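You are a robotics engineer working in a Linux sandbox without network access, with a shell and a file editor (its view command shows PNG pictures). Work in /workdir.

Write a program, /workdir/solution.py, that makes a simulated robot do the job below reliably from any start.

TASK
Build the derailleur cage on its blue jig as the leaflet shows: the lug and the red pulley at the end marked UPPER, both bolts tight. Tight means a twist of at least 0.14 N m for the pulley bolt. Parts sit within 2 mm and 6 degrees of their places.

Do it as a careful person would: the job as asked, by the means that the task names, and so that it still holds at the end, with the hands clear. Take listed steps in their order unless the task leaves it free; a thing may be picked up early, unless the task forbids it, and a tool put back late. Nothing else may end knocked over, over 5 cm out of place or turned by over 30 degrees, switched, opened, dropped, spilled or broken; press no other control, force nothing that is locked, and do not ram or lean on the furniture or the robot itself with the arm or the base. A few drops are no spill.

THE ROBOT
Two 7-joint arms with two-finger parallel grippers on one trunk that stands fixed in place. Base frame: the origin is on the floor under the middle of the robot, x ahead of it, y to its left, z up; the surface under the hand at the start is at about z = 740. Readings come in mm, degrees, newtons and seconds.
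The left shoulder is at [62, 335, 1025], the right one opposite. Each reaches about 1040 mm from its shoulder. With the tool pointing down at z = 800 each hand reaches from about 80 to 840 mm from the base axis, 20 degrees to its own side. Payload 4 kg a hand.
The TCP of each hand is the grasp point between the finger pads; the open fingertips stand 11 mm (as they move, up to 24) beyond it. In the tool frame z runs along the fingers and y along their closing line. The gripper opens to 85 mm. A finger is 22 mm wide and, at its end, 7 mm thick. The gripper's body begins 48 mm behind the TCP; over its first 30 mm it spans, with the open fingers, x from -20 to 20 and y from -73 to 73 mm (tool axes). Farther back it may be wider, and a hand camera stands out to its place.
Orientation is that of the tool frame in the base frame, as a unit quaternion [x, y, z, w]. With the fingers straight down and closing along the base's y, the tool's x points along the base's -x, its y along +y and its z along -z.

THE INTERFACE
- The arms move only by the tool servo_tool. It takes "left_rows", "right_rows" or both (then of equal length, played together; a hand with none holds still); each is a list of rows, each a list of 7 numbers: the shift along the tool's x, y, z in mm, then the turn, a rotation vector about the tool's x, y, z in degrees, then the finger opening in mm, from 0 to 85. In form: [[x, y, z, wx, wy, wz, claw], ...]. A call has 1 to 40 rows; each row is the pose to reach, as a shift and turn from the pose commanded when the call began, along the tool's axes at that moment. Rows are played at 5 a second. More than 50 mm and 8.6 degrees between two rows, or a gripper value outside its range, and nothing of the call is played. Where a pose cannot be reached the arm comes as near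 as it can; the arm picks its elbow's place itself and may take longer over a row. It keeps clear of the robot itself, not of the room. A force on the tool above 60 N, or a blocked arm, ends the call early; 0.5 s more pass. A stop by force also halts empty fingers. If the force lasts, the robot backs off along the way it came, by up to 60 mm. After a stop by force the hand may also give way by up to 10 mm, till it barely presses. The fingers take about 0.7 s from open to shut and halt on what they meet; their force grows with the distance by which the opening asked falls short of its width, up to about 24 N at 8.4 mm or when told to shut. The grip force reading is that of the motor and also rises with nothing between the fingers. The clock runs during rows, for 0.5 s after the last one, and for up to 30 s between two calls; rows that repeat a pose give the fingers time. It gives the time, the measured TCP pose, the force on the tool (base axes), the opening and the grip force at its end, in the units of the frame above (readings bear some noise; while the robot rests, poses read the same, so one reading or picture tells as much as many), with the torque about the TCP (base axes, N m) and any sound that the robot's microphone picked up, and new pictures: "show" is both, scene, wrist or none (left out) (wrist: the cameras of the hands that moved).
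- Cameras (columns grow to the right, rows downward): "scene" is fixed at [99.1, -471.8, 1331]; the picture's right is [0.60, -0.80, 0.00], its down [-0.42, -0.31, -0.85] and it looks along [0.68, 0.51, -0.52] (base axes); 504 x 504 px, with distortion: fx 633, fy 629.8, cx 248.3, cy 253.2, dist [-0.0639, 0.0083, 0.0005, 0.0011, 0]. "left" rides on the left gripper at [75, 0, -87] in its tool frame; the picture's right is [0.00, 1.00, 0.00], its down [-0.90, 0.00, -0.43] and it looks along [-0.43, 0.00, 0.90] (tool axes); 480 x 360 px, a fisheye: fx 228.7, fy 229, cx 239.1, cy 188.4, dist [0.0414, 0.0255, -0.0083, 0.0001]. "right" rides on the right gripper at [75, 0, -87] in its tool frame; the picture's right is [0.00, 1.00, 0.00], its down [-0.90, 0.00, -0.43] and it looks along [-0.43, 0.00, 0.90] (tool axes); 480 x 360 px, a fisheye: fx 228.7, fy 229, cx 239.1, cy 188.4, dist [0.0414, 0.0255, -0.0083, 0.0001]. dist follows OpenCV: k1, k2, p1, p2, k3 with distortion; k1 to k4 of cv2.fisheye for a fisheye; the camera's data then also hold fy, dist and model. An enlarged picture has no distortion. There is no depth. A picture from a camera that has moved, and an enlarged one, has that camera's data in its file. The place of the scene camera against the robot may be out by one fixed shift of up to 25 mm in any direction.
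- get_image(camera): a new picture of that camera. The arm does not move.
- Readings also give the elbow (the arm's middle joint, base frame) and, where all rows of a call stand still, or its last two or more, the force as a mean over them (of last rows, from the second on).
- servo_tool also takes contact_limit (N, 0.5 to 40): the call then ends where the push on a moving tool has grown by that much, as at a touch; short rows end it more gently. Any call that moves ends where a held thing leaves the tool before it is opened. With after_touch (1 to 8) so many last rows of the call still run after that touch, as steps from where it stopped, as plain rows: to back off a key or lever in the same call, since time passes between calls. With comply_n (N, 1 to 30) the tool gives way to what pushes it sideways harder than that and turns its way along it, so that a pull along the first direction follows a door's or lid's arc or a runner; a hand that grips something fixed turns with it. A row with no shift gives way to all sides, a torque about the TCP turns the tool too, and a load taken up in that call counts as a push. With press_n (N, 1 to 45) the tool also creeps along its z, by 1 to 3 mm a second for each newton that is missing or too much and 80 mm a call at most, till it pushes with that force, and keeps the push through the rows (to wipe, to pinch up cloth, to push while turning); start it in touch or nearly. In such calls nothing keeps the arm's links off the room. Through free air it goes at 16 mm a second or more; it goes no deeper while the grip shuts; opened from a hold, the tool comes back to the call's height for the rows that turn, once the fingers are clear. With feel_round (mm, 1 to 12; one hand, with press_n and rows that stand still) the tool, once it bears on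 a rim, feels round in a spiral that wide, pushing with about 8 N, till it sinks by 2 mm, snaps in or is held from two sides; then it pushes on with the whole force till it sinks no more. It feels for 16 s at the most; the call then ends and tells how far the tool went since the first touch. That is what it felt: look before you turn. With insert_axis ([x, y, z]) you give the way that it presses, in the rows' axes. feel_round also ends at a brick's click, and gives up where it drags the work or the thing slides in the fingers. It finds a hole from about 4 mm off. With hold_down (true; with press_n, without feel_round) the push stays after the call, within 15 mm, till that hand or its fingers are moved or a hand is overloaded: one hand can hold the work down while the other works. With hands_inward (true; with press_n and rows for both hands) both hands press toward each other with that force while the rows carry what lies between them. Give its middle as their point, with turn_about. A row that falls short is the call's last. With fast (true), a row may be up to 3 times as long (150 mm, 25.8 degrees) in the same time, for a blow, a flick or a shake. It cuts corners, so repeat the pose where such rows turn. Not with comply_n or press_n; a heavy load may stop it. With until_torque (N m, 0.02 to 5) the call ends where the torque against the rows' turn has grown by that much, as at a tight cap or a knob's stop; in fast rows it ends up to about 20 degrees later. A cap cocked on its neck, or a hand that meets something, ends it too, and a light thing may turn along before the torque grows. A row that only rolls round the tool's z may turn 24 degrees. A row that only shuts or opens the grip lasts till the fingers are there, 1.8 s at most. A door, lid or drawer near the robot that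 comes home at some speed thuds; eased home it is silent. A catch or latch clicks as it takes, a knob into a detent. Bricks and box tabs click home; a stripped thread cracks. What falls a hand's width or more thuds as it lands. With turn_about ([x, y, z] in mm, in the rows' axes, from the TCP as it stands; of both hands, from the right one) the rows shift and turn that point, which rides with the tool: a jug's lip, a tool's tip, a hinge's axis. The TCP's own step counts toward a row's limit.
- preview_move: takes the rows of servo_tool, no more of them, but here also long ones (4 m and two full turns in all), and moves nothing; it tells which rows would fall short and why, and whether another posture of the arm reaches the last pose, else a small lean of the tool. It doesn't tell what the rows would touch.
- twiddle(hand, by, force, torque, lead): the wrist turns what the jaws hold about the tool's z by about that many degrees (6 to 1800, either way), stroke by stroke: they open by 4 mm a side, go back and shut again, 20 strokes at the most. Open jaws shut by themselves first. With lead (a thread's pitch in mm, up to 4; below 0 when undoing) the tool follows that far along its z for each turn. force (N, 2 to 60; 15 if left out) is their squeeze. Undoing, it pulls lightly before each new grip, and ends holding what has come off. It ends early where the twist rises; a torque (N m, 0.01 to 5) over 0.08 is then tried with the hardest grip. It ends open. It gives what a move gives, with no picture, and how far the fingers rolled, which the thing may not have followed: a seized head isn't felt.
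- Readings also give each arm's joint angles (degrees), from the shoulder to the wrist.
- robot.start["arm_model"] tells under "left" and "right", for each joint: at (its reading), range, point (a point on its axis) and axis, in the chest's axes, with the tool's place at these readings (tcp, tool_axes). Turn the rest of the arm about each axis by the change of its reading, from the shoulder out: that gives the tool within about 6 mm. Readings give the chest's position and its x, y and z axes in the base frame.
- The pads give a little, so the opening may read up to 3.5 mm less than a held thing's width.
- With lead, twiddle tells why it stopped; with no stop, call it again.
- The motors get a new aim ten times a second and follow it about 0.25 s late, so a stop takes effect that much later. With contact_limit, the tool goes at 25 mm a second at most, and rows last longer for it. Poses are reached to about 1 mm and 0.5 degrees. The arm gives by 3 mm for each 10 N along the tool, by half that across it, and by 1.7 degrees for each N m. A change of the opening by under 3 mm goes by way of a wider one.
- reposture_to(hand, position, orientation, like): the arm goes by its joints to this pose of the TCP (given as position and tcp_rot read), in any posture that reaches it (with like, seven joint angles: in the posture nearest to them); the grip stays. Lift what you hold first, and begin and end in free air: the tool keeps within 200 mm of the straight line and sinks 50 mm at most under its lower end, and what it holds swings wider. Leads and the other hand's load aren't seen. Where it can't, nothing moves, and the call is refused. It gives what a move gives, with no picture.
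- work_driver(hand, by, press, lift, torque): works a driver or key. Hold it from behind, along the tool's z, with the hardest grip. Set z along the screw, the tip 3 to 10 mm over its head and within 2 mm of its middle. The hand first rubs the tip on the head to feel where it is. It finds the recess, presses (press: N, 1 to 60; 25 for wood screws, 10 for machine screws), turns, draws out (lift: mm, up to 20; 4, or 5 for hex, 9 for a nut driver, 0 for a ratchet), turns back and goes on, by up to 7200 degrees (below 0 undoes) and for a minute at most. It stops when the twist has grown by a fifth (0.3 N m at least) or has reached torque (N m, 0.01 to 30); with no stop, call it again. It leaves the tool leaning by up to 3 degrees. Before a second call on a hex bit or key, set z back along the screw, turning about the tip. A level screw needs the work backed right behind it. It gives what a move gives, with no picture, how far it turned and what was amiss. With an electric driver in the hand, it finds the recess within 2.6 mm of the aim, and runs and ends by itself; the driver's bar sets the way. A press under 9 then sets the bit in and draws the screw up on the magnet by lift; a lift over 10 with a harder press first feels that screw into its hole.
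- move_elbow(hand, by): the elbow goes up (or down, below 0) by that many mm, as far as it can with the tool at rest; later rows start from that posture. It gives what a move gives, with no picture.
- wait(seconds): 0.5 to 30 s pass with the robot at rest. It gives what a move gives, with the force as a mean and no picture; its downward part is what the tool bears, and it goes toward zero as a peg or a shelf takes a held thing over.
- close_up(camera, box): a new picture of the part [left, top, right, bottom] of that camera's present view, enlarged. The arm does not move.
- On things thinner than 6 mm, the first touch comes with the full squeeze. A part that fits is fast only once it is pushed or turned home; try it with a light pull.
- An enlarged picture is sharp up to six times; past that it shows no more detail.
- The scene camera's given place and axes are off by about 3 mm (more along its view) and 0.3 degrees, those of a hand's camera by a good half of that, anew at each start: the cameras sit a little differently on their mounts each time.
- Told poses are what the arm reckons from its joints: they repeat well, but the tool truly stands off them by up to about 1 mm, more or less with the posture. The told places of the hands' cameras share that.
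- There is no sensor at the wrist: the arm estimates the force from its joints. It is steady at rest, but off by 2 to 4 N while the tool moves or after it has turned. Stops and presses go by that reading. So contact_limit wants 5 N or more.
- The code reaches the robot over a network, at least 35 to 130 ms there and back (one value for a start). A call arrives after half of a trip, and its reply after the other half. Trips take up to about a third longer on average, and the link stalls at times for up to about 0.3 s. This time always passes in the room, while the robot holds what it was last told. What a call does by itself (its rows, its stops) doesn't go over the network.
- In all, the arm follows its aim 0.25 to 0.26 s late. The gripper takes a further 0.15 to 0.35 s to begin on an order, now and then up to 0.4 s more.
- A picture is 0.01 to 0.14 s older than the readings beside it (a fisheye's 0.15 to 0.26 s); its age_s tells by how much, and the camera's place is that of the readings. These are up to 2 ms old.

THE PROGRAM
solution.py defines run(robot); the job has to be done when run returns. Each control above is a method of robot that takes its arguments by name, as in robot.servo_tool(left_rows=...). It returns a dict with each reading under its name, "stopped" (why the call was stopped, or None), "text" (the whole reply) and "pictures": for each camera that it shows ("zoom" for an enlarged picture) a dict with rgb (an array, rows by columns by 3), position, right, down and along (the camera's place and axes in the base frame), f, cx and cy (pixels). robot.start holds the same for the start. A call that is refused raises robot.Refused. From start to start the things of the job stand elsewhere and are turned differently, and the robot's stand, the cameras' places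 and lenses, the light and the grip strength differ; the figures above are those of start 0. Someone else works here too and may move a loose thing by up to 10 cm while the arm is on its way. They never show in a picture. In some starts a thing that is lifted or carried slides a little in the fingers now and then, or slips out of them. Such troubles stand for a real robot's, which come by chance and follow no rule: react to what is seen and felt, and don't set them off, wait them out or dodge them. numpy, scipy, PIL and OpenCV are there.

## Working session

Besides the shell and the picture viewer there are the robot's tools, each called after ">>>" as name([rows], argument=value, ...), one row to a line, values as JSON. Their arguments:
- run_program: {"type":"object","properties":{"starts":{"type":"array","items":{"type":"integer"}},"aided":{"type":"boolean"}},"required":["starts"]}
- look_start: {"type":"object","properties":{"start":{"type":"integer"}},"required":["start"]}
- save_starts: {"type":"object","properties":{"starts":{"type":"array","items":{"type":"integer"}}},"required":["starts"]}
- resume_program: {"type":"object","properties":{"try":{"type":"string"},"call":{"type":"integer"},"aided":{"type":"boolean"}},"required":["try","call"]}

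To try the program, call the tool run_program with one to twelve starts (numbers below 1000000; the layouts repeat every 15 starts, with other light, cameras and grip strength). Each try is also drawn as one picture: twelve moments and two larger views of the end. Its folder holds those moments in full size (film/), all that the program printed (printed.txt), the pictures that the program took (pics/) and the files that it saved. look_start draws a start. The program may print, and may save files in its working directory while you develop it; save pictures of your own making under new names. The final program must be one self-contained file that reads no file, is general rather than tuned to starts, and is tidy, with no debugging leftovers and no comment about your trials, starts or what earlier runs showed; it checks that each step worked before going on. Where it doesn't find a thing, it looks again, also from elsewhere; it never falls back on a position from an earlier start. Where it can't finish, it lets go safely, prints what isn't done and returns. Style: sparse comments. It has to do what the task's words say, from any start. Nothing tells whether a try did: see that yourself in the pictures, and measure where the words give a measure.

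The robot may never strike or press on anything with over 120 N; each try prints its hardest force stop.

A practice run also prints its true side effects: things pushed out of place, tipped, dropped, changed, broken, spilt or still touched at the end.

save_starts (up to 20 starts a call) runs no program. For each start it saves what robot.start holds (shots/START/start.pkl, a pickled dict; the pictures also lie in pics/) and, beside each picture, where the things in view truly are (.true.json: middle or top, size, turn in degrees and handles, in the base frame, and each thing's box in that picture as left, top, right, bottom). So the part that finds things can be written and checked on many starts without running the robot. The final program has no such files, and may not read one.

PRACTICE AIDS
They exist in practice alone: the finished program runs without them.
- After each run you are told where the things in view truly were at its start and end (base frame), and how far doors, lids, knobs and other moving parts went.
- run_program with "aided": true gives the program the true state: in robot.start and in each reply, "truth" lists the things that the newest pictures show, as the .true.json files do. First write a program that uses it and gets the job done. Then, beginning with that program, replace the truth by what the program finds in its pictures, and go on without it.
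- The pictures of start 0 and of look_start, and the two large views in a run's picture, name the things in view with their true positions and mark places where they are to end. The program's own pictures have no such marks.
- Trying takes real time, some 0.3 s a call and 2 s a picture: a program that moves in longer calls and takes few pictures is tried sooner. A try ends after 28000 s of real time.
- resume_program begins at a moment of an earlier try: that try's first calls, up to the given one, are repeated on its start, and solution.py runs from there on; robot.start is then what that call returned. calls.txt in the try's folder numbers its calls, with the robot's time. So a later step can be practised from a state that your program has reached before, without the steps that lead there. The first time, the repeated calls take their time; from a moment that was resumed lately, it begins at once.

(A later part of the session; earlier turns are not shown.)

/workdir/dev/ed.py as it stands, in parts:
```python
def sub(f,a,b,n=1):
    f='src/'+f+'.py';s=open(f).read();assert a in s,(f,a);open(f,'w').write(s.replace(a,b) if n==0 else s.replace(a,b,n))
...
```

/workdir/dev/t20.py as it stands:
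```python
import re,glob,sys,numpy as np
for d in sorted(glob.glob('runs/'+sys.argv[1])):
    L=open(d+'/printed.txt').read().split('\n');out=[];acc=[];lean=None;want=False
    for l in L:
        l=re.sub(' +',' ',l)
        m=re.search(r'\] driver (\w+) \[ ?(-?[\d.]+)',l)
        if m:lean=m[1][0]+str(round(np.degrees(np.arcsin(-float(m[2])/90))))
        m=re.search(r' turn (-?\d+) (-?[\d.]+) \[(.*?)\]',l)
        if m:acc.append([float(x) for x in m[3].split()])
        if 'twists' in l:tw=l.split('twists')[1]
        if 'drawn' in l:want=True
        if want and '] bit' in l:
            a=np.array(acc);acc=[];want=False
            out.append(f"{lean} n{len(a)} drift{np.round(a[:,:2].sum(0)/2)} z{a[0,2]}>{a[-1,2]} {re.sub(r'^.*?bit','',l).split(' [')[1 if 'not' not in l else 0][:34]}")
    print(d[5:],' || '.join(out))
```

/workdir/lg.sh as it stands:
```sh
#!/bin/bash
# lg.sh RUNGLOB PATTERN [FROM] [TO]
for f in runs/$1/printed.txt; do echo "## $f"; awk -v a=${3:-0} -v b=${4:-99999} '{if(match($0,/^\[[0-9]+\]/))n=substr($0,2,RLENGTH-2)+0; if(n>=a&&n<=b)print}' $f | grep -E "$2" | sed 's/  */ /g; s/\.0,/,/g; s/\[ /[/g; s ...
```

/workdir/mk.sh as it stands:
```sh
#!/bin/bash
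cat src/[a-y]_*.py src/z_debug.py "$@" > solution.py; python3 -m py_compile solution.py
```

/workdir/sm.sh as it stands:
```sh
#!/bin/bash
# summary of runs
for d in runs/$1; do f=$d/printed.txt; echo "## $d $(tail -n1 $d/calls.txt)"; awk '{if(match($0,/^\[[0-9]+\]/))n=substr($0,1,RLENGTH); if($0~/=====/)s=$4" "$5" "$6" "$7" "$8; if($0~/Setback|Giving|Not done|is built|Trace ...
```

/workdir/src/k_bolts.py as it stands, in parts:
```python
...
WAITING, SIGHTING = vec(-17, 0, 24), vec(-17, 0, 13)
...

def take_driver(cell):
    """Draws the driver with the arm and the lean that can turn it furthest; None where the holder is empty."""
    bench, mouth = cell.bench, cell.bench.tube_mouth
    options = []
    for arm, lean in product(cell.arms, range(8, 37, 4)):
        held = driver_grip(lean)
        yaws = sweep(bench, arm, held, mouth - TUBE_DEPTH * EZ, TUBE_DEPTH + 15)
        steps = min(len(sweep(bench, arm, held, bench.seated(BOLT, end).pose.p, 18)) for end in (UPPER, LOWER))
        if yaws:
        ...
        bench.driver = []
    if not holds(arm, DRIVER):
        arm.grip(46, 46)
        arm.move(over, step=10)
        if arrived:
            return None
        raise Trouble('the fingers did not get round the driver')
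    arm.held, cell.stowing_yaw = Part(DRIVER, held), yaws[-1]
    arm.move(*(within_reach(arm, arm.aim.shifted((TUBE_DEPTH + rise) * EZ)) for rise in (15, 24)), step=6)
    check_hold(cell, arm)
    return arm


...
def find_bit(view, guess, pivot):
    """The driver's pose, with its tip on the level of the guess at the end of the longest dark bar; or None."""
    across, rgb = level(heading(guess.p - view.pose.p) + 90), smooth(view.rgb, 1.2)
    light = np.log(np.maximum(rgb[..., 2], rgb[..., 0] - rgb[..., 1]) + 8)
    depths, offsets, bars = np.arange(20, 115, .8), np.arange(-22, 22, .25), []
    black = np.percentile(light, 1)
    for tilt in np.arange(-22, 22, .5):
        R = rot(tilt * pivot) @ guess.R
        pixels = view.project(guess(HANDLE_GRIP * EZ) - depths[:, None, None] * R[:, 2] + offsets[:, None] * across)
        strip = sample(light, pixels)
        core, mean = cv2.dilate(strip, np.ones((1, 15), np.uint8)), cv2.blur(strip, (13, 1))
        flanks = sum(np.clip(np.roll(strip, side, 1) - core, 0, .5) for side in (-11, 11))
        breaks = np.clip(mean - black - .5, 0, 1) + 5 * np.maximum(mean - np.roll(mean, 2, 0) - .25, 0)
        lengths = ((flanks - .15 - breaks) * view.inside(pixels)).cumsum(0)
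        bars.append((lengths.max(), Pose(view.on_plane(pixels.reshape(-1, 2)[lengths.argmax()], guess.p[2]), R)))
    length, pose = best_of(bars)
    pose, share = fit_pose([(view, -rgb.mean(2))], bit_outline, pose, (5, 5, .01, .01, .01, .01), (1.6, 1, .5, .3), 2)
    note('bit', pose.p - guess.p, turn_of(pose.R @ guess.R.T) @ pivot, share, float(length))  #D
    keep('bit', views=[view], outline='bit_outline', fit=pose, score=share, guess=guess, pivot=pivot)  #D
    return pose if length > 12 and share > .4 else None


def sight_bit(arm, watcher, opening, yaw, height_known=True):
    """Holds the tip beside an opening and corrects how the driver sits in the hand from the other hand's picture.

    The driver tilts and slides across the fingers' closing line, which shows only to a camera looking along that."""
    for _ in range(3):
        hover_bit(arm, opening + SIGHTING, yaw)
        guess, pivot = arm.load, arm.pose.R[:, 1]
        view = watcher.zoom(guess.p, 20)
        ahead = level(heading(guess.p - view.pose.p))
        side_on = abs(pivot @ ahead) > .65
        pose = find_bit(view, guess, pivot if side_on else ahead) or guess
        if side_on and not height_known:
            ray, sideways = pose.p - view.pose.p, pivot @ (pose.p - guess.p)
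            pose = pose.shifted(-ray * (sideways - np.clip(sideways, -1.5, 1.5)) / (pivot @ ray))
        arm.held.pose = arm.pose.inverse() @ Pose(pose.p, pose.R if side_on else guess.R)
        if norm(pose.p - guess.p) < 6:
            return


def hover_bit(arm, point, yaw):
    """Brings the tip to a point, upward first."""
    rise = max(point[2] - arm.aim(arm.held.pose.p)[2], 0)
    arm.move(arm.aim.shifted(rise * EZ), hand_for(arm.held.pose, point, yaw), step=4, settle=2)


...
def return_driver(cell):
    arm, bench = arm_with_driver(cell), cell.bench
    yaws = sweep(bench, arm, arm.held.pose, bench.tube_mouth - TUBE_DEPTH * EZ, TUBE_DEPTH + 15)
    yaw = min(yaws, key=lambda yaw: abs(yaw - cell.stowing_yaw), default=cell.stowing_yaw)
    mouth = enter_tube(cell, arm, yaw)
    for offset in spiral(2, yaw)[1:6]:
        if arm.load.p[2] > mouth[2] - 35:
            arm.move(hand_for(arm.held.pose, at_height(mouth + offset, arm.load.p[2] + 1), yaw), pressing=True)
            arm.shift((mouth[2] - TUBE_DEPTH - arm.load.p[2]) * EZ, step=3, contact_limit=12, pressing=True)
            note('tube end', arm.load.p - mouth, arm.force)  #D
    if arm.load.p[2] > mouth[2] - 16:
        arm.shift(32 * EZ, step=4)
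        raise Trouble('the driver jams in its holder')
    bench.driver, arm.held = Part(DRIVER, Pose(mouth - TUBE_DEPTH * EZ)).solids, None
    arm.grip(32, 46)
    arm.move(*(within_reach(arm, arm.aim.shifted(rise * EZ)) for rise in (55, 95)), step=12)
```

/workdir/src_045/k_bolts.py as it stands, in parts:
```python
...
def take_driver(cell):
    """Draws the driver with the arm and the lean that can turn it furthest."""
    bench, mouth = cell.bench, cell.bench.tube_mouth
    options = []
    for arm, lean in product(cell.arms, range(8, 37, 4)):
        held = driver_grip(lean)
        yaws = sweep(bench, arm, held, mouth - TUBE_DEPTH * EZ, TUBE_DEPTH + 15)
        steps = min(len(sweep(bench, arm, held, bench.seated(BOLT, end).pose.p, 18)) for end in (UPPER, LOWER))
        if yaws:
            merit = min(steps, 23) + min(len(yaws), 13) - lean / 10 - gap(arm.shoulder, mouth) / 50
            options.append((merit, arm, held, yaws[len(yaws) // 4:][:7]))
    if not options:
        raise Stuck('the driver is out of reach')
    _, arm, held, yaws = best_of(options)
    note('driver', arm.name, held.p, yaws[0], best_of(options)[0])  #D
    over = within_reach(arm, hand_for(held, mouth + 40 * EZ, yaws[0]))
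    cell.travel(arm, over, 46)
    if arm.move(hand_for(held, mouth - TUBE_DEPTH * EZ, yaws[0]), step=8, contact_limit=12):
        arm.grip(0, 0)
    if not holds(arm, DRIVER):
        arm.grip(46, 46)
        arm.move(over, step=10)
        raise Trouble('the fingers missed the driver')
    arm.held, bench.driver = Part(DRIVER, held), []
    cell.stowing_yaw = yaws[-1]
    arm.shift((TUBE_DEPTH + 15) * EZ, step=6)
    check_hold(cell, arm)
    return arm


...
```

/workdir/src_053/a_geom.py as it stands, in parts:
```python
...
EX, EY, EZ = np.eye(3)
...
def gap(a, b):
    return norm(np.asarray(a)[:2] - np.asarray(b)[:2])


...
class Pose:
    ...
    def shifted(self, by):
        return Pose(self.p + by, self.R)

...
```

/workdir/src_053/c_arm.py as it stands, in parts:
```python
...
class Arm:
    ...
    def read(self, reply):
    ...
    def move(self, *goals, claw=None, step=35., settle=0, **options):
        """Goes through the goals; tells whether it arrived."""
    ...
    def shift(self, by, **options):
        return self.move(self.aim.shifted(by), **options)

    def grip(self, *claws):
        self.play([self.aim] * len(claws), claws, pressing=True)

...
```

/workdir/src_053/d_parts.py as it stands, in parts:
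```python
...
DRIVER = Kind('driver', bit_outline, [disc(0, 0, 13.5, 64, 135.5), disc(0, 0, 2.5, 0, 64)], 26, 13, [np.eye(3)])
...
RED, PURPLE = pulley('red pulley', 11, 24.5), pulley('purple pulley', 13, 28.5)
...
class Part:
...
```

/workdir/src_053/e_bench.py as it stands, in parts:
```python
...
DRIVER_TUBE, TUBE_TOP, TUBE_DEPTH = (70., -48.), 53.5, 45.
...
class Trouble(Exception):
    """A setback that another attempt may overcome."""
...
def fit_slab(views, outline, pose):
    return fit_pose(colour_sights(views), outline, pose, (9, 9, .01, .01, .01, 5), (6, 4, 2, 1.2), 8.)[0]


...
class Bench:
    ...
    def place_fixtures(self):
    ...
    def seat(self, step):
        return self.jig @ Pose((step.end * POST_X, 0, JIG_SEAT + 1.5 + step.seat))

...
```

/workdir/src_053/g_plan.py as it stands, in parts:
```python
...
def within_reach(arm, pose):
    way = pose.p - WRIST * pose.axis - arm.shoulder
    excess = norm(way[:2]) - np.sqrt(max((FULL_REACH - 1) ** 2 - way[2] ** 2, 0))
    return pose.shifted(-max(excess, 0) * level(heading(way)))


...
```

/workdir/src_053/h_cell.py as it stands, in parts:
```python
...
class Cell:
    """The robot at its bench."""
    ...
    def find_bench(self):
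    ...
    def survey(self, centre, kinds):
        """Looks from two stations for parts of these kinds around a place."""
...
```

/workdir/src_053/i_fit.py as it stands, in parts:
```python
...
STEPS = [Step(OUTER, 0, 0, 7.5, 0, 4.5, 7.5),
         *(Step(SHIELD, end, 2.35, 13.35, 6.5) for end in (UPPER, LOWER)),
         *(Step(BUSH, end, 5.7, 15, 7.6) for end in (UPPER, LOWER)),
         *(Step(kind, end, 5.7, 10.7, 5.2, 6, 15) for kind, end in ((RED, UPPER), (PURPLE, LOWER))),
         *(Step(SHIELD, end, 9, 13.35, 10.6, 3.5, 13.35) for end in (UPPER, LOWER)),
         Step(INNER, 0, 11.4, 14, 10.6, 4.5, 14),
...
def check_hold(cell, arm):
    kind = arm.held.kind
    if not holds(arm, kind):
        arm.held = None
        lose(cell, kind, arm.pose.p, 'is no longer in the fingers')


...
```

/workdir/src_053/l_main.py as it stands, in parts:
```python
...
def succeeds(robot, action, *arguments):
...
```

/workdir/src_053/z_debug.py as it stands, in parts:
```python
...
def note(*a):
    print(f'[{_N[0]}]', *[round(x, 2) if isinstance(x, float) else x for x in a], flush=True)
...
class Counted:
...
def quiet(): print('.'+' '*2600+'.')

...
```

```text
                                                                                                                                                                                                                                                                                                                                                                                                                                                                                                                                                                                                                                                                                                                                                                                                                                                                                                                                                                                                                                                                                                                                                                                                                                                                      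                                                                                                                                                                                                                                                                                                                                                                                                                                                                                                                                                                                                                                                                                                                                                                                                                                                                                                                                                                                                                                                                                                                                                                                                                                                                                                                            .

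start 112: the program ran to its end; ended at 996 s after 489 calls; force stops 0; side effects: none; picture: runs/053_start112/film.png
truly, at the start (base frame, mm): outer cage plate middle [601.0, 214.0, 767.0], turned -90.0 degrees; inner cage plate middle [693.0, 215.0, 761.0], turned -90.0 degrees; upper pulley middle [658.0, -115.0, 762.0], turned -90.0 degrees; pulley bush middle [711.0, -111.0, 750.0], turned -90.0 degrees; dust shield middle [576.0, -98.0, 761.0], turned -90.0 degrees; dust shield middle [576.0, -174.0, 761.0], turned -90.0 degrees; lower pulley middle [658.0, -193.0, 762.0], turned -90.0 degrees; pulley bush middle [610.0, -195.0, 762.0], turned -90.0 degrees; dust shield middle [576.0, -136.0, 761.0], turned -90.0 degrees; dust shield middle [576.0, -212.0, 761.0], turned -90.0 degrees; pulley bolt middle [678.0, -60.0, 747.0], turned 88.0 degrees; pulley bolt middle [806.0, -116.0, 747.0], turned 100.0 degrees; nineteen tooth sprocket middle [578.0, -356.0, 788.0], turned 90.0 degrees; hex driver middle [718.0, -203.0, 815.0], turned -90.0 degrees; seventeen tooth sprocket middle [633.0, -356.0, 784.0], turned 90.0 degrees; twenty-five tooth sprocket middle [687.0, -357.0, 801.0], turned 90.0 degrees
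truly, at the end (base frame, mm): outer cage plate middle [641.0, 35.0, 781.0], turned -90.0 degrees; inner cage plate middle [638.0, 30.0, 787.0], turned -90.0 degrees; upper pulley middle [638.0, 77.0, 781.0], turned -65.0 degrees; pulley bush middle [637.0, -16.0, 781.0], turned -120.0 degrees; dust shield middle [638.0, 76.0, 785.0], turned -91.0 degrees; dust shield middle [638.0, -16.0, 778.0], turned -73.0 degrees; lower pulley middle [637.0, -16.0, 781.0], turned 27.0 degrees; pulley bush middle [638.0, 76.0, 781.0], turned -91.0 degrees; dust shield middle [637.0, -16.0, 785.0], turned -75.0 degrees; dust shield middle [638.0, 76.0, 778.0], turned -73.0 degrees; pulley bolt middle [638.0, 76.0, 787.0], turned 104.0 degrees; pulley bolt middle [638.0, -16.0, 787.0], turned 116.0 degrees; fifteen tooth sprocket middle [578.0, -472.0, 780.0], turned 90.0 degrees; nineteen tooth sprocket middle [578.0, -356.0, 788.0], turned 90.0 degrees; twenty-one tooth sprocket middle [633.0, -472.0, 793.0], turned 90.0 degrees; seventeen tooth sprocket middle [633.0, -356.0, 784.0], turned 90.0 degrees
                                                                                                                                                                                                                                                                                                                                                                                                                                                                                                                                                                                                                                                                                                                                                                                                                                                                                                                                                                                                                                                                                                                                                                                                                                                                                                                                      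                                                                                                                                                                                                                                                                                                                                                                                                                                                                                                                                                                                                                                                                                                                                                                                                                                                                                                                                                                                                                                                                                                                                                                                                                                                            .

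start 113: the program ran to its end; ended at 1091 s after 530 calls; force stops 0; side effects: none; picture: runs/053_start113/film.png
truly, at the start (base frame, mm): outer cage plate middle [651.0, 214.0, 767.0], turned -90.0 degrees; inner cage plate middle [743.0, 215.0, 761.0], turned -90.0 degrees; upper pulley middle [708.0, -115.0, 762.0], turned -90.0 degrees; pulley bush middle [659.0, -100.0, 750.0], turned -84.0 degrees; dust shield middle [626.0, -98.0, 761.0], turned -90.0 degrees; dust shield middle [626.0, -174.0, 761.0], turned -90.0 degrees; lower pulley middle [708.0, -193.0, 762.0], turned -90.0 degrees; pulley bush middle [660.0, -195.0, 762.0], turned -90.0 degrees; dust shield middle [643.0, -132.0, 749.0], turned -91.0 degrees; dust shield middle [626.0, -212.0, 761.0], turned -90.0 degrees; pulley bolt middle [756.0, -108.0, 755.0], turned 179.0 degrees; pulley bolt middle [775.0, -152.0, 755.0], turned 146.0 degrees; nineteen tooth sprocket middle [628.0, -356.0, 788.0], turned 90.0 degrees; seventeen tooth sprocket middle [683.0, -356.0, 784.0], turned 90.0 degrees; hex driver middle [768.0, -203.0, 815.0], turned -90.0 degrees; fifteen tooth sprocket middle [628.0, -472.0, 780.0], turned 90.0 degrees
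truly, at the end (base frame, mm): outer cage plate middle [691.0, 35.0, 781.0], turned -91.0 degrees; inner cage plate middle [688.0, 30.0, 787.0], turned -91.0 degrees; upper pulley middle [689.0, 76.0, 781.0], turned -67.0 degrees; pulley bush middle [687.0, -16.0, 781.0], turned 17.0 degrees; dust shield middle [689.0, 76.0, 778.0], turned -77.0 degrees; dust shield middle [687.0, -16.0, 778.0], turned -79.0 degrees; lower pulley middle [687.0, -16.0, 781.0], turned 24.0 degrees; pulley bush middle [689.0, 76.0, 781.0], turned -77.0 degrees; dust shield middle [687.0, -16.0, 785.0], turned -80.0 degrees; dust shield middle [689.0, 76.0, 785.0], turned -77.0 degrees; pulley bolt middle [689.0, 76.0, 787.0], turned 176.0 degrees; pulley bolt middle [687.0, -16.0, 787.0], turned 159.0 degrees; fifteen tooth sprocket middle [628.0, -472.0, 780.0], turned 90.0 degrees; nineteen tooth sprocket middle [628.0, -356.0, 788.0], turned 90.0 degrees; twenty-one tooth sprocket middle [683.0, -472.0, 793.0], turned 90.0 degrees; seventeen tooth sprocket middle [683.0, -356.0, 784.0], turned 90.0 degrees
                                                                                                                                                                                                                                                                                                                                                                                                                                                                                                                                                                                                                                                                                                                                                                                                                                                                                                                                                                                                                                                                                                                                                                                                                                                                                                                                        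                                                                                                                                                                                                                                                                                                                                                                                                                                                                                                                                                                                                                                                                                                                                                                                                                                                                                                                                                                                                                                                                                                                                                                                                                                                          .

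start 123: the program ran to its end; ended at 1126 s after 625 calls; force stops 0; side effects: none; picture: runs/053_start123/film.png
truly, at the start (base frame, mm): outer cage plate middle [651.0, 313.0, 767.0], turned -90.0 degrees; inner cage plate middle [730.0, 314.0, 761.0], turned -94.0 degrees; upper pulley middle [708.0, -15.0, 762.0], turned -90.0 degrees; pulley bush middle [660.0, -15.0, 762.0], turned -90.0 degrees; dust shield middle [626.0, 2.0, 761.0], turned -90.0 degrees; dust shield middle [626.0, -74.0, 761.0], turned -90.0 degrees; lower pulley middle [708.0, -93.0, 762.0], turned -90.0 degrees; pulley bush middle [660.0, -95.0, 762.0], turned -90.0 degrees; dust shield middle [626.0, -36.0, 761.0], turned -90.0 degrees; dust shield middle [626.0, -112.0, 761.0], turned -90.0 degrees; pulley bolt middle [840.0, 62.0, 747.0], turned -108.0 degrees; nineteen tooth sprocket middle [628.0, -257.0, 788.0], turned 90.0 degrees; hex driver middle [768.0, -103.0, 815.0], turned -90.0 degrees; seventeen tooth sprocket middle [683.0, -257.0, 784.0], turned 90.0 degrees; twenty-five tooth sprocket middle [737.0, -257.0, 801.0], turned 90.0 degrees; fifteen tooth sprocket middle [628.0, -372.0, 780.0], turned 90.0 degrees
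truly, at the end (base frame, mm): outer cage plate middle [691.0, 135.0, 781.0], turned -90.0 degrees; inner cage plate middle [689.0, 130.0, 787.0], turned 90.0 degrees; upper pulley middle [688.0, 176.0, 781.0], turned -16.0 degrees; pulley bush middle [688.0, 176.0, 781.0], turned -73.0 degrees; dust shield middle [688.0, 176.0, 778.0], turned -73.0 degrees; dust shield middle [688.0, 176.0, 785.0], turned -73.0 degrees; lower pulley middle [689.0, 84.0, 781.0], turned -71.0 degrees; pulley bush middle [689.0, 84.0, 781.0], turned -71.0 degrees; dust shield middle [689.0, 84.0, 778.0], turned -71.0 degrees; dust shield middle [689.0, 84.0, 785.0], turned -59.0 degrees; pulley bolt middle [688.0, 176.0, 787.0], turned -92.0 degrees; pulley bolt middle [688.0, 84.0, 787.0], turned 56.0 degrees; fifteen tooth sprocket middle [628.0, -372.0, 780.0], turned 90.0 degrees; nineteen tooth sprocket middle [628.0, -257.0, 788.0], turned 90.0 degrees; twenty-one tooth sprocket middle [683.0, -372.0, 793.0], turned 90.0 degrees; seventeen tooth sprocket middle [683.0, -257.0, 784.0], turned 90.0 degrees
                                                                                                                                                                                                                                                                                                                                                                                                                                                                                                                                                                                                                                                                                                                                                                                                                                                                                                                                                                                                                                                                                                                                                                                                                                                                                                                                      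                                                                                                                                                                                                                                                                                                                                                                                                                                                                                                                                                                                                                                                                                                                                                                                                                                                                                                                                                                                                                                                                                                                                                                                                                                                            .
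```

```bash
cd /workdir && H=10 W=120 ./sm.sh '053_*'; python3 dev/t20.py '053_*' | sed 's/drift\[[^]]*\]//g'
```

```text
## runs/053_start100 497 967.3 s servo_tool
[496] The cage is built and both bolts are tight.
## runs/053_start101 549 1090.0 s servo_tool
[138] Setback: the fingers missed the bush.
[548] The cage is built and both bolts are tight.
## runs/053_start103 417 828.1 s servo_tool
[393] [393] servo_tool stopped in row 10 (left hand): the held thing left the tool; the commanded pose is now the measur
[408] [408] servo_tool stopped in row 6 (right hand): the held thing left the tool; the commanded pose is now the measur
3 [409] Setback: the right hand did not get where it was sent.
[416] [416] servo_tool stops so far: 2, the hardest at 63 N | stopped in row 5 (right hand): the held thing left the too
[416] Setback: the driver is no longer in the fingers.
[417] Not done: tightening the bolt at LOWER; tightening the bolt at UPPER; putting the driver back; checking the cage.
## runs/053_start105 539 1074.7 s servo_tool
[538] The cage is built and both bolts are tight.
## runs/053_start106 522 1040.2 s servo_tool
[521] The cage is built and both bolts are tight.
## runs/053_start107 517 1044.2 s servo_tool
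[250] [250] servo_tool left hand out of reach, approached as far as the arm can: row 2 (row 2: joint 6 at its end (1 is 
[516] The cage is built and both bolts are tight.
## runs/053_start108 550 1013.4 s servo_tool
[549] The cage is built and both bolts are tight.
## runs/053_start109 676 1313.3 s servo_tool
2 [229] Setback: the fingers missed the dust shield.
[251] [251] servo_tool stopped in row 24 (right hand): the held thing left the tool; the commanded pose is now the measu
[251] Setback: the dust shield is no longer in the fingers.
[321] Setback: the fingers missed the dust shield.
[344] Setback: the dust shield is not where it was seen.
2 [392] Setback: the fingers missed the dust shield.
[675] The cage is built and both bolts are tight.
## runs/053_start110 522 1085.7 s servo_tool
2 [235] Setback: the fingers missed the dust shield.
[521] The cage is built and both bolts are tight.
## runs/053_start112 489 995.7 s servo_tool
[488] The cage is built and both bolts are tight.
## runs/053_start113 530 1090.7 s servo_tool
[223] Setback: the fingers missed the dust shield.
[233] Setback: the dust shield lay where the fingers could not take it.
[400] [400] servo_tool stopped in row 17 (right hand): the held thing left the tool; the commanded pose is now the measu
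[413] [413] servo_tool stopped in row 14 (right hand): the held thing left the tool; the commanded pose is now the measu
[529] The cage is built and both bolts are tight.
## runs/053_start123 625 1125.7 s servo_tool
[624] The cage is built and both bolts are tight.
053_start100 r24 n21  z-1.4>-3.4 -0.83 -1.2 -0. ] -0.5 1.0 44.32 || r24 n13  z-3.2>-2.8 -1.54 -0.69 -0. ] -0.5 0.79 44.62
053_start101 r8 n28  z-1.4>-3.5 -0.85 -1.1 0. ] -1.0 1.0 42.06 || r8 n23  z-1.4>-3.4  1.18 -1.23 0. ] -0.5 0.87 44.03
053_start103 
053_start105 r12 n23  z-1.1>-2.9 -0.03 0.83 0. ] 0.0 1.0 43.46 || r12 n24  z-1.2>-3.2 -0.42 0.4 0. ] -0.5 0.82 43.37
053_start106 r8 n13  z-3.0>-3.0  1.52 -2.86 0. ] -0.0 0.97 40.07 || r8 n11  z-3.0>-3.2  1.13 -2.59 0. ] -0.5 0.82 41.95
053_start107 r8 n15  z-3.1>-3.3  0.81 -0.81 0. ] -0.5 1.0 41.92 || r8 n25  z-3.0>-3.6 -0.26 -0.82 0. ] -2.5 0.79 43.98
053_start108 l28 n21  z-1.5>-3.9 -8.59 1.41 0. ] -2.0 0.61 43.69 || l28 n13  z-3.2>-3.2 -1.09 0.93 0. ] -1.0 0.68 42.68
053_start109 r8 n22  z-1.1>-3.0 -1.55 -0.61 0. ] -1.0 1.0 42.27 || r8 n13  z-3.1>-3.2 -0.97 -0.22 0. ] -0.0 0.82 41.88
053_start110 r8 n23  z-1.1>-3.3 -1.88 1.78 -0. ] -1.0 1.0 46.97 || r8 n25  z-1.1>-3.2 -2.15 1.59 0. ] -0.5 0.82 43.78
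053_start112 r8 n9  z-2.9>-3.3  1.15 -2.49 0. ] -0.0 1.0 40.51 || r8 n16  z-2.9>-2.9  1.58 -2.5 0. ] 0.5 0.84 39.33
053_start113 r20 n15  z-3.2>-3.1 -1.07 1.28 0. ] -0.5 1.0 44.24 || r20 n27  z-1.3>-3.3 -1.32 1.03 0. ] -1.0 0.82 46.16
053_start123 l28 n21  z-3.3>-3.9 -4.03 2.23 0. ] -1.5 0.66 39.2 || l28 n24  z-1.2>-3.0 -2.3 1.43 0. ] -1.0 0.68 40.03
```

```bash
cd /workdir && ./lg.sh 053_start103 . 383 420 | cut -c1-260; tail -n 36 runs/053_start103/calls.txt | awk '{printf "%s %s %s|",$1,$2,substr($4,1,5)}'; echo; ls runs/053_start103/pics | grep png | tail -n 14 | tr '\n' ' '; ls runs/053_start103/film
```

```text
## runs/053_start103/printed.txt
[393] stopped in row 10 (left hand): the held thing left the tool; the commanded pose is now the measured one
[401] inspect bolt head [1.16 -0.08 -5.5 ] 0.0 0.65
[401] ===== tightening the bolt at LOWER 67.23
[401] driver right [-42.25 0. 84.47] 49.49 18.55
[403] untwisted left [-26.5 11. -4.5 101.2 0.8 68. 22. ]
[408] stopped in row 6 (right hand): the held thing left the tool; the commanded pose is now the measured one
[409] stopped in row 1 (right hand): touch
Setback: the right hand did not get where it was sent.
[410] stops so far: 1 the hardest at 63 N | stopped in row 5 (right hand): the force on the tool passed its limit at 63 N (the rea
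[411] stops so far: 1 the hardest at 63 N | stopped in row 1 (right hand): touch
Setback: the right hand did not get where it was sent.
[412] stops so far: 2 the hardest at 63 N | stopped in row 5 (right hand): the force on the tool passed its limit at 61 N (the rea
[413] stops so far: 2 the hardest at 63 N | stopped in row 1 (right hand): touch
Setback: the right hand did not get where it was sent.
[414] stops so far: 2 the hardest at 63 N
[415] stops so far: 2 the hardest at 63 N
[416] stops so far: 2 the hardest at 63 N | stopped in row 5 (right hand): the held thing left the tool; the commanded pose is now
Setback: the driver is no longer in the fingers.
[417] stops so far: 2 the hardest at 63 N
Not done: tightening the bolt at LOWER; tightening the bolt at UPPER; putting the driver back; checking the cage.
. .
382 699.5 servo|383 710.4 servo|384 711.2 servo|385 722.0 servo|386 722.8 servo|387 733.5 servo|388 734.3 servo|389 745.1 servo|390 745.9 servo|391 756.4 servo|392 757.2 servo|393 761.9 servo|394 763.4 servo|395 767.0 servo|396 777.6 servo|397 779.2 servo|398 781.1 servo|399 781.2 close|400 783.1 servo|401 783.2 close|402 790.0 servo|403 793.5 repos|404 798.9 servo|405 802.9 servo|406 804.9 servo|407 807.9 servo|408 809.7 servo|409 811.5 servo|410 813.4 servo|411 815.0 servo|412 816.7 servo|413 818.3 servo|414 820.3 servo|415 821.6 servo|416 823.1 servo|417 828.1 servo|
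358_zoom.png 360_zoom.png 389_zoom.png 391_zoom.png 393_zoom.png 395_zoom.png 401_zoom.png 403_zoom.png 413_zoom.png 415_zoom.png 417_zoom.png 419_zoom.png 448_zoom.png 450_zoom.png 00_0s.png
01_26s.png
02_78s.png
03_104s.png
04_147s.png
05_183s.png
06_258s.png
07_325s.png
08_454s.png
09_574s.png
10_756s.png
11_828s.png
```

View /workdir/runs/053_start103/film.png

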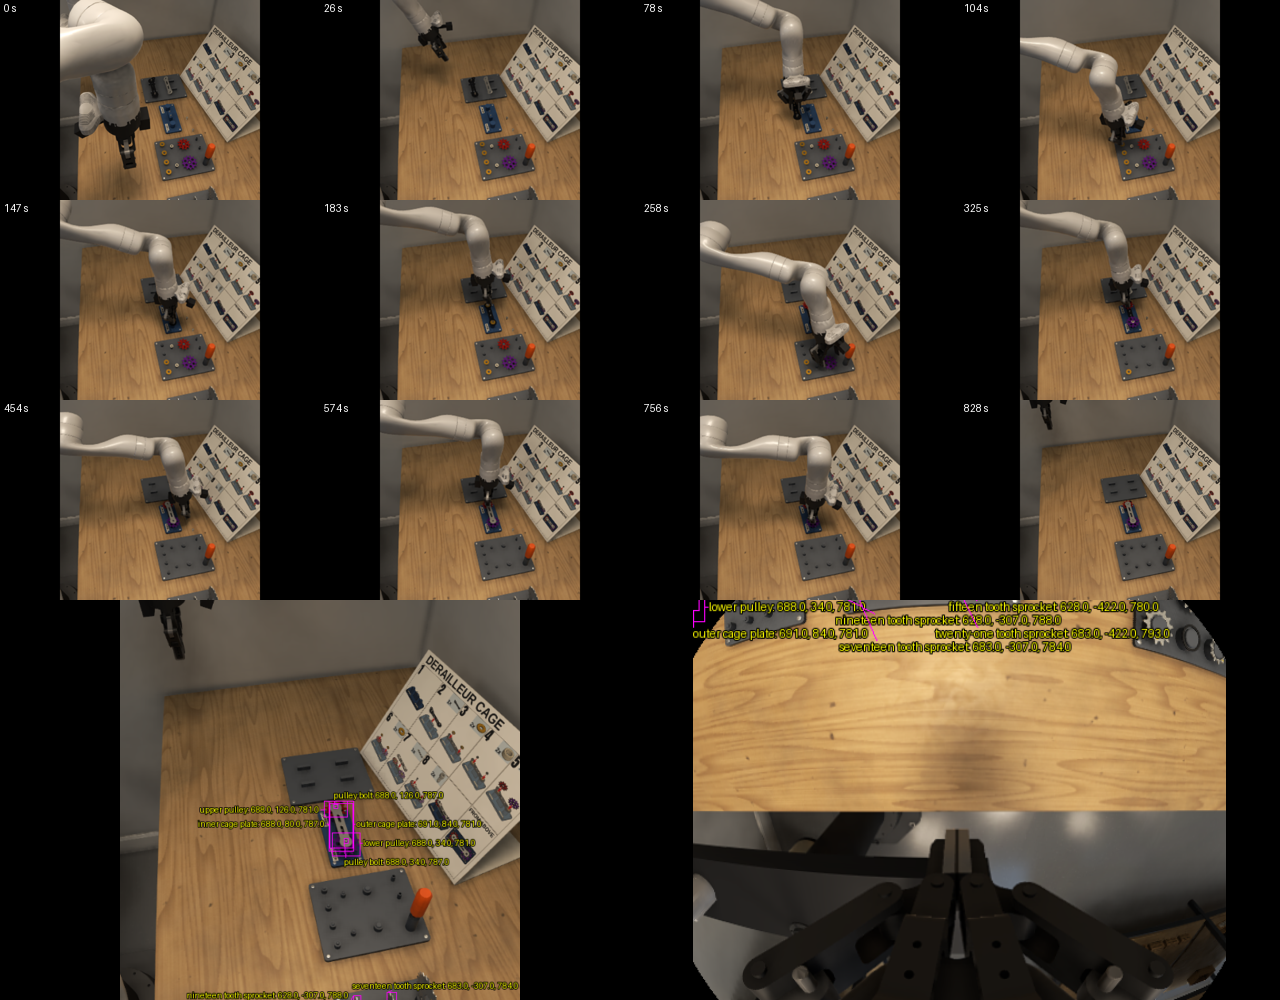

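```bash
cd /workdir && python3 - <<'E'
exec(open('dev/ed.py').read())
sub('k_bolts','''def take_driver(cell):''','''def leave_driver(cell, arm, mouth):
    cell.bench.driver, arm.held = Part(DRIVER, Pose(mouth - TUBE_DEPTH * EZ)).solids, None
    arm.grip(32, 46)
    arm.move(*(within_reach(arm, arm.aim.shifted(rise * EZ)) for rise in (55, 95)), step=12)


def draw_driver(cell, arm):
    """Lifts the driver, and feels sideways whether it has come clear of its holder."""
    grasp = arm.aim
    arm.move(*(within_reach(arm, grasp.shifted((TUBE_DEPTH + rise) * EZ)) for rise in (15, 24)), step=6)
    check_hold(cell, arm)
    top = arm.aim
    aside = min((top.shifted(way * top.R[:, 1]) for way in (-28, 28)), key=lambda pose: gap(pose.p, arm.shoulder))
    if not arm.move(within_reach(arm, aside), step=4, contact_limit=8):
        arm.move(top, step=4)
        check_hold(cell, arm)
        arm.move(grasp, step=4, contact_limit=10, pressing=True)
        leave_driver(cell, arm, cell.bench.tube_mouth)
        raise Trouble('the driver did not come clear of its holder')


def take_driver(cell):''')
sub('k_bolts','''    arm.move(*(within_reach(arm, arm.aim.shifted((TUBE_DEPTH + rise) * EZ)) for rise in (15, 24)), step=6)
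    check_hold(cell, arm)
    return arm''','''    draw_driver(cell, arm)
    return arm''')
sub('k_bolts','''    bench.driver, arm.held = Part(DRIVER, Pose(mouth - TUBE_DEPTH * EZ)).solids, None
    arm.grip(32, 46)
    arm.move(*(within_reach(arm, arm.aim.shifted(rise * EZ)) for rise in (55, 95)), step=12)
''','''    leave_driver(cell, arm, mouth)
''')
sub('k_bolts','hover_bit(arm, opening + SIGHTING, yaw)','hover_bit(arm, opening + (SIGHTING if height_known else WAITING), yaw)')
sub('k_bolts','np.arange(20, 115, .8)','np.arange(20, 125, .8)')
sub('h_cell','''contact_limit=12):
            raise Trouble(f'the {arm.name} hand''','''contact_limit=12):
            if arm.reply['stopped']:
                arm.move(within_reach(arm, arm.aim.shifted(50 * EZ)), step=5, contact_limit=15)
            raise Trouble(f'the {arm.name} hand''')
E
grep -n "leave_driver" src/k_bolts.py; ./lg.sh 053_start109 . 214 425 | grep 'plan\|gripped\|Setback\|drag\|in hand' | cut -c1-140 | awk '/plan/{p=$0;next}{if(p)print p;p="";print}'
```

```text
70:def leave_driver(cell, arm, mouth):
87:        leave_driver(cell, arm, cell.bench.tube_mouth)
348:    leave_driver(cell, arm, mouth)
[225] plan dust shield [582.56 -245.4 740.85] True 4.93 right pick(75 -10) drop(-29 -10) local[9.2 -0. -0.1] open 28 True
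[229] gripped 0.0 [-0.4 1.1 7.2] [1.29 0.87 1.04] [8.99 0.03 24.37]
Setback: the fingers missed the dust shield.
[235] plan dust shield [585.2 -246.67 740.85] True 4.95 right pick(90 -10) drop(-29 -10) local[9.2 0. -0.1] open 28 True
[239] gripped 0.0 [-1.9 -1. 7.1] [0.9 1.31 0.64] [9.02 0.2 24.16]
Setback: the fingers missed the dust shield.
[245] plan dust shield [583.88 -246.89 740.85] True 5.02 right pick(105 -10) drop(-29 -10) local[9.2 -0. -0.1] open 28 True
[249] gripped 19.6 [-0.8 0.2 7.4] [0.46 0.27 -0.66] [9.33 -0.56 24.19]
Setback: the dust shield is no longer in the fingers.
[317] plan dust shield [522.63 76.31 740.85] True 3.91 right pick(45 15) drop(31 15) local[-9.2 -0. -0.1] open 28 True
[321] gripped 0.0 [0.4 -1.5 6.5] [1.44 1.06 0.44] [-9.13 -0.09 24.63]
Setback: the fingers missed the dust shield.
[340] plan dust shield [522.63 76.31 740.85] True 4.55 right pick(30 10) drop(31 10) local[-9.2 -0. -0.1] open 28 True
Setback: the dust shield is not where it was seen.
[388] plan dust shield [469. 79.79 740.85] True 4.06 left pick(-60 10) drop(-29 10) local[-9.2 -0. -0.1] open 28 True
[392] gripped 0.0 [-1. 0.6 10.2] [0.28 -1.29 0.64] [-9.77 -0.4 24.01]
Setback: the fingers missed the dust shield.
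[398] plan dust shield [477.7 82.96 740.85] True 4.03 left pick(-45 10) drop(-29 10) local[-9.2 -0. -0.1] open 28 True
[402] gripped 1.6 [-0.2 -3.1 8.2] [0.68 -1.43 1.24] [-9.22 0.18 24.3 ]
Setback: the fingers missed the dust shield.
[408] plan dust shield [479.83 83.73 740.85] True 4.0 left pick(-30 10) drop(-29 10) local[-9.2 -0. -0.1] open 28 True
[412] gripped 19.6 [-1.2 1.2 6.2] [0.48 -0.7 -0.56] [-8.73 -0.21 23.99]
[417] in hand [-9.57 -0.02 23.85] [-0.84 -0.02 -0.15] 0.13 0.71
```

```bash
cd /workdir && cat > dev/e25.py <<'E'
_dd=draw_driver;SL=[20,30,42]
def draw_driver(cell,arm):
    if SL:
        s=SL.pop();note('slide',s)
        def mv(*g,**k):
            del arm.move
            arm.grip(34,34);arm.shift(s*EZ,step=8);arm.grip(0,0);return arm.move(*g,**k)
        arm.move=mv
    try:_dd(cell,arm)
    finally:note('drawn',arm.force,arm.opening)
def run(robot):
    robot=Counted(robot);cell=Cell(robot);cell.find_bench();B=cell.bench
    B.parts_tray = fit_slab(cell.survey(B.parts_tray((30, 15, 0)), [PURPLE]), tray_outline, B.parts_tray);B.place_fixtures()
    for st in STEPS[10:]:B.fitted[st]=Part(st.kind,B.seat(st))
    print(succeeds(robot,return_driver,cell))
    print(succeeds(robot,return_driver,cell))
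    quiet()
_run=run
def run(robot):
    try:_run(robot)
    except Exception:
        import traceback;print(traceback.format_exc());quiet()
E
./mk.sh dev/e25.py
```

```text
(no output)
```

>>> run_program(starts=[103,93,91], aided=true)

```text
start 103: the program ran to its end; ended at 183 s after 93 calls; force stops 0; side effects: none; picture: runs/054_start103/film.png
truly, at the start (base frame, mm): outer cage plate middle [651.0, 263.0, 767.0], turned -90.0 degrees; inner cage plate middle [721.0, 266.0, 757.0], turned -90.0 degrees; upper pulley middle [708.0, -65.0, 762.0], turned -90.0 degrees; pulley bush middle [660.0, -65.0, 762.0], turned -90.0 degrees; dust shield middle [626.0, -48.0, 761.0], turned -90.0 degrees; dust shield middle [626.0, -124.0, 761.0], turned -88.0 degrees; lower pulley middle [708.0, -143.0, 762.0], turned -90.0 degrees; pulley bush middle [660.0, -145.0, 762.0], turned -90.0 degrees; dust shield middle [626.0, -86.0, 761.0], turned -90.0 degrees; dust shield middle [626.0, -162.0, 761.0], turned -86.0 degrees; pulley bolt middle [759.0, 62.0, 747.0], turned 125.0 degrees; pulley bolt middle [766.0, -2.0, 747.0], turned -118.0 degrees; nineteen tooth sprocket middle [628.0, -307.0, 788.0], turned 90.0 degrees; hex driver middle [768.0, -153.0, 815.0], turned -90.0 degrees; seventeen tooth sprocket middle [683.0, -307.0, 784.0], turned 90.0 degrees; twenty-five tooth sprocket middle [737.0, -307.0, 801.0], turned 90.0 degrees
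truly, at the end (base frame, mm): outer cage plate middle [651.0, 263.0, 767.0], turned -90.0 degrees; inner cage plate middle [721.0, 266.0, 757.0], turned -90.0 degrees; upper pulley middle [708.0, -65.0, 762.0], turned -90.0 degrees; pulley bush middle [660.0, -65.0, 762.0], turned -90.0 degrees; dust shield middle [626.0, -48.0, 761.0], turned -90.0 degrees; dust shield middle [626.0, -124.0, 761.0], turned -88.0 degrees; lower pulley middle [708.0, -143.0, 762.0], turned -90.0 degrees; pulley bush middle [660.0, -145.0, 762.0], turned -90.0 degrees; dust shield middle [626.0, -86.0, 761.0], turned -90.0 degrees; dust shield middle [626.0, -162.0, 761.0], turned -86.0 degrees; pulley bolt middle [759.0, 62.0, 747.0], turned 125.0 degrees; pulley bolt middle [766.0, -2.0, 747.0], turned -118.0 degrees; hex driver middle [768.0, -152.0, 815.0], turned -147.0 degrees; twenty-five tooth sprocket middle [737.0, -307.0, 801.0], turned 90.0 degrees; leaflet middle [936.0, 141.0, 873.0], turned -78.0 degrees; seventeen tooth sprocket middle [683.0, -307.0, 784.0], turned 90.0 degrees
                                                                                                                                                                                                                                                                                                                                                                                                                                                                                                                                                                                                                                                                                                                                                                                                                                                                                                                                                                                                                                                                                                                                                                                                                                                                                                                                                     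                                                                                                                                                                                                                                                                                                                                                                                                                                                                                                                                                                                                                                                                                                                                                                                                                                                                                                                                                                                                                                                                                                                                                                                                                                             .

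start 93: the program ran to its end; ended at 188 s after 90 calls; force stops 0; side effects: none; picture: runs/054_start93/film.png
truly, at the start (base frame, mm): outer cage plate middle [651.0, 313.0, 767.0], turned -90.0 degrees; inner cage plate middle [730.0, 314.0, 761.0], turned -94.0 degrees; upper pulley middle [708.0, -15.0, 762.0], turned -90.0 degrees; pulley bush middle [660.0, -15.0, 762.0], turned -90.0 degrees; dust shield middle [626.0, 2.0, 761.0], turned -90.0 degrees; dust shield middle [626.0, -74.0, 761.0], turned -90.0 degrees; lower pulley middle [708.0, -93.0, 762.0], turned -90.0 degrees; pulley bush middle [660.0, -95.0, 762.0], turned -90.0 degrees; dust shield middle [626.0, -36.0, 761.0], turned -90.0 degrees; dust shield middle [626.0, -112.0, 761.0], turned -90.0 degrees; pulley bolt middle [840.0, 62.0, 747.0], turned -108.0 degrees; pulley bolt middle [816.0, -48.0, 747.0], turned 10.0 degrees; nineteen tooth sprocket middle [628.0, -257.0, 788.0], turned 90.0 degrees; seventeen tooth sprocket middle [683.0, -257.0, 784.0], turned 90.0 degrees; fifteen tooth sprocket middle [628.0, -372.0, 780.0], turned 90.0 degrees; twenty-five tooth sprocket middle [737.0, -257.0, 801.0], turned 90.0 degrees
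truly, at the end (base frame, mm): outer cage plate middle [651.0, 313.0, 767.0], turned -90.0 degrees; inner cage plate middle [730.0, 314.0, 761.0], turned -94.0 degrees; upper pulley middle [708.0, -15.0, 762.0], turned -90.0 degrees; pulley bush middle [660.0, -15.0, 762.0], turned -90.0 degrees; dust shield middle [626.0, 2.0, 761.0], turned -90.0 degrees; dust shield middle [626.0, -74.0, 761.0], turned -90.0 degrees; lower pulley middle [708.0, -93.0, 762.0], turned -90.0 degrees; pulley bush middle [660.0, -95.0, 762.0], turned -90.0 degrees; dust shield middle [626.0, -36.0, 761.0], turned -90.0 degrees; dust shield middle [626.0, -112.0, 761.0], turned -90.0 degrees; pulley bolt middle [840.0, 62.0, 747.0], turned -108.0 degrees; pulley bolt middle [816.0, -48.0, 747.0], turned 10.0 degrees; hex driver middle [768.0, -103.0, 815.0], turned -146.0 degrees; twenty-five tooth sprocket middle [737.0, -257.0, 801.0], turned 90.0 degrees; twenty-three tooth sprocket middle [738.0, -372.0, 797.0], turned 90.0 degrees; twenty-one tooth sprocket middle [683.0, -372.0, 793.0], turned 90.0 degrees
                                                                                                                                                                                                                                                                                                                                                                                                                                                                                                                                                                                                                                                                                                                                                                                                                                                                                                                                                                                                                                                                                                                                                                                                                                                                                                                                     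                                                                                                                                                                                                                                                                                                                                                                                                                                                                                                                                                                                                                                                                                                                                                                                                                                                                                                                                                                                                                                                                                                                                                                                                                                                             .

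start 91: the program ran to its end; ended at 178 s after 89 calls; force stops 0; side effects: none; picture: runs/054_start91/film.png
truly, at the start (base frame, mm): outer cage plate middle [551.0, 214.0, 767.0], turned -90.0 degrees; inner cage plate middle [619.0, 219.0, 756.0], turned -90.0 degrees; upper pulley middle [608.0, -115.0, 762.0], turned -90.0 degrees; pulley bush middle [560.0, -115.0, 762.0], turned -90.0 degrees; dust shield middle [526.0, -98.0, 761.0], turned -90.0 degrees; dust shield middle [526.0, -174.0, 761.0], turned -90.0 degrees; lower pulley middle [608.0, -193.0, 762.0], turned -90.0 degrees; pulley bush middle [560.0, -195.0, 762.0], turned -90.0 degrees; dust shield middle [526.0, -136.0, 761.0], turned -90.0 degrees; dust shield middle [527.0, -225.0, 755.0], turned -94.0 degrees; nineteen tooth sprocket middle [528.0, -356.0, 788.0], turned 90.0 degrees; seventeen tooth sprocket middle [583.0, -356.0, 784.0], turned 90.0 degrees; hex driver middle [668.0, -203.0, 815.0], turned -90.0 degrees; twenty-five tooth sprocket middle [637.0, -357.0, 801.0], turned 90.0 degrees; fifteen tooth sprocket middle [528.0, -472.0, 780.0], turned 90.0 degrees; twenty-one tooth sprocket middle [583.0, -472.0, 793.0], turned 90.0 degrees
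truly, at the end (base frame, mm): outer cage plate middle [551.0, 214.0, 767.0], turned -90.0 degrees; inner cage plate middle [619.0, 219.0, 756.0], turned -90.0 degrees; upper pulley middle [608.0, -115.0, 762.0], turned -90.0 degrees; pulley bush middle [560.0, -115.0, 762.0], turned -90.0 degrees; dust shield middle [526.0, -98.0, 761.0], turned -90.0 degrees; dust shield middle [526.0, -174.0, 761.0], turned -90.0 degrees; lower pulley middle [608.0, -193.0, 762.0], turned -90.0 degrees; pulley bush middle [560.0, -195.0, 762.0], turned -90.0 degrees; dust shield middle [526.0, -136.0, 761.0], turned -90.0 degrees; dust shield middle [527.0, -225.0, 755.0], turned -94.0 degrees; pulley bolt middle [745.0, -89.0, 747.0], turned -63.0 degrees; pulley bolt middle [764.0, -131.0, 747.0], turned 150.0 degrees; hex driver middle [668.0, -203.0, 815.0], turned -148.0 degrees; twenty-five tooth sprocket middle [637.0, -357.0, 801.0], turned 90.0 degrees; seventeen tooth sprocket middle [583.0, -356.0, 784.0], turned 90.0 degrees; leaflet middle [882.0, 30.0, 873.0], turned -90.0 degrees
                                                                                                                                                                                                                                                                                                                                                                                                                                                                                                                                                                                                                                                                                                                                                                                                                                                                                                                                                                                                                                                                                                                                                                                                                                                                                                                                                 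                                                                                                                                                                                                                                                                                                                                                                                                                                                                                                                                                                                                                                                                                                                                                                                                                                                                                                                                                                                                                                                                                                                                                                                                                                                 .
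```

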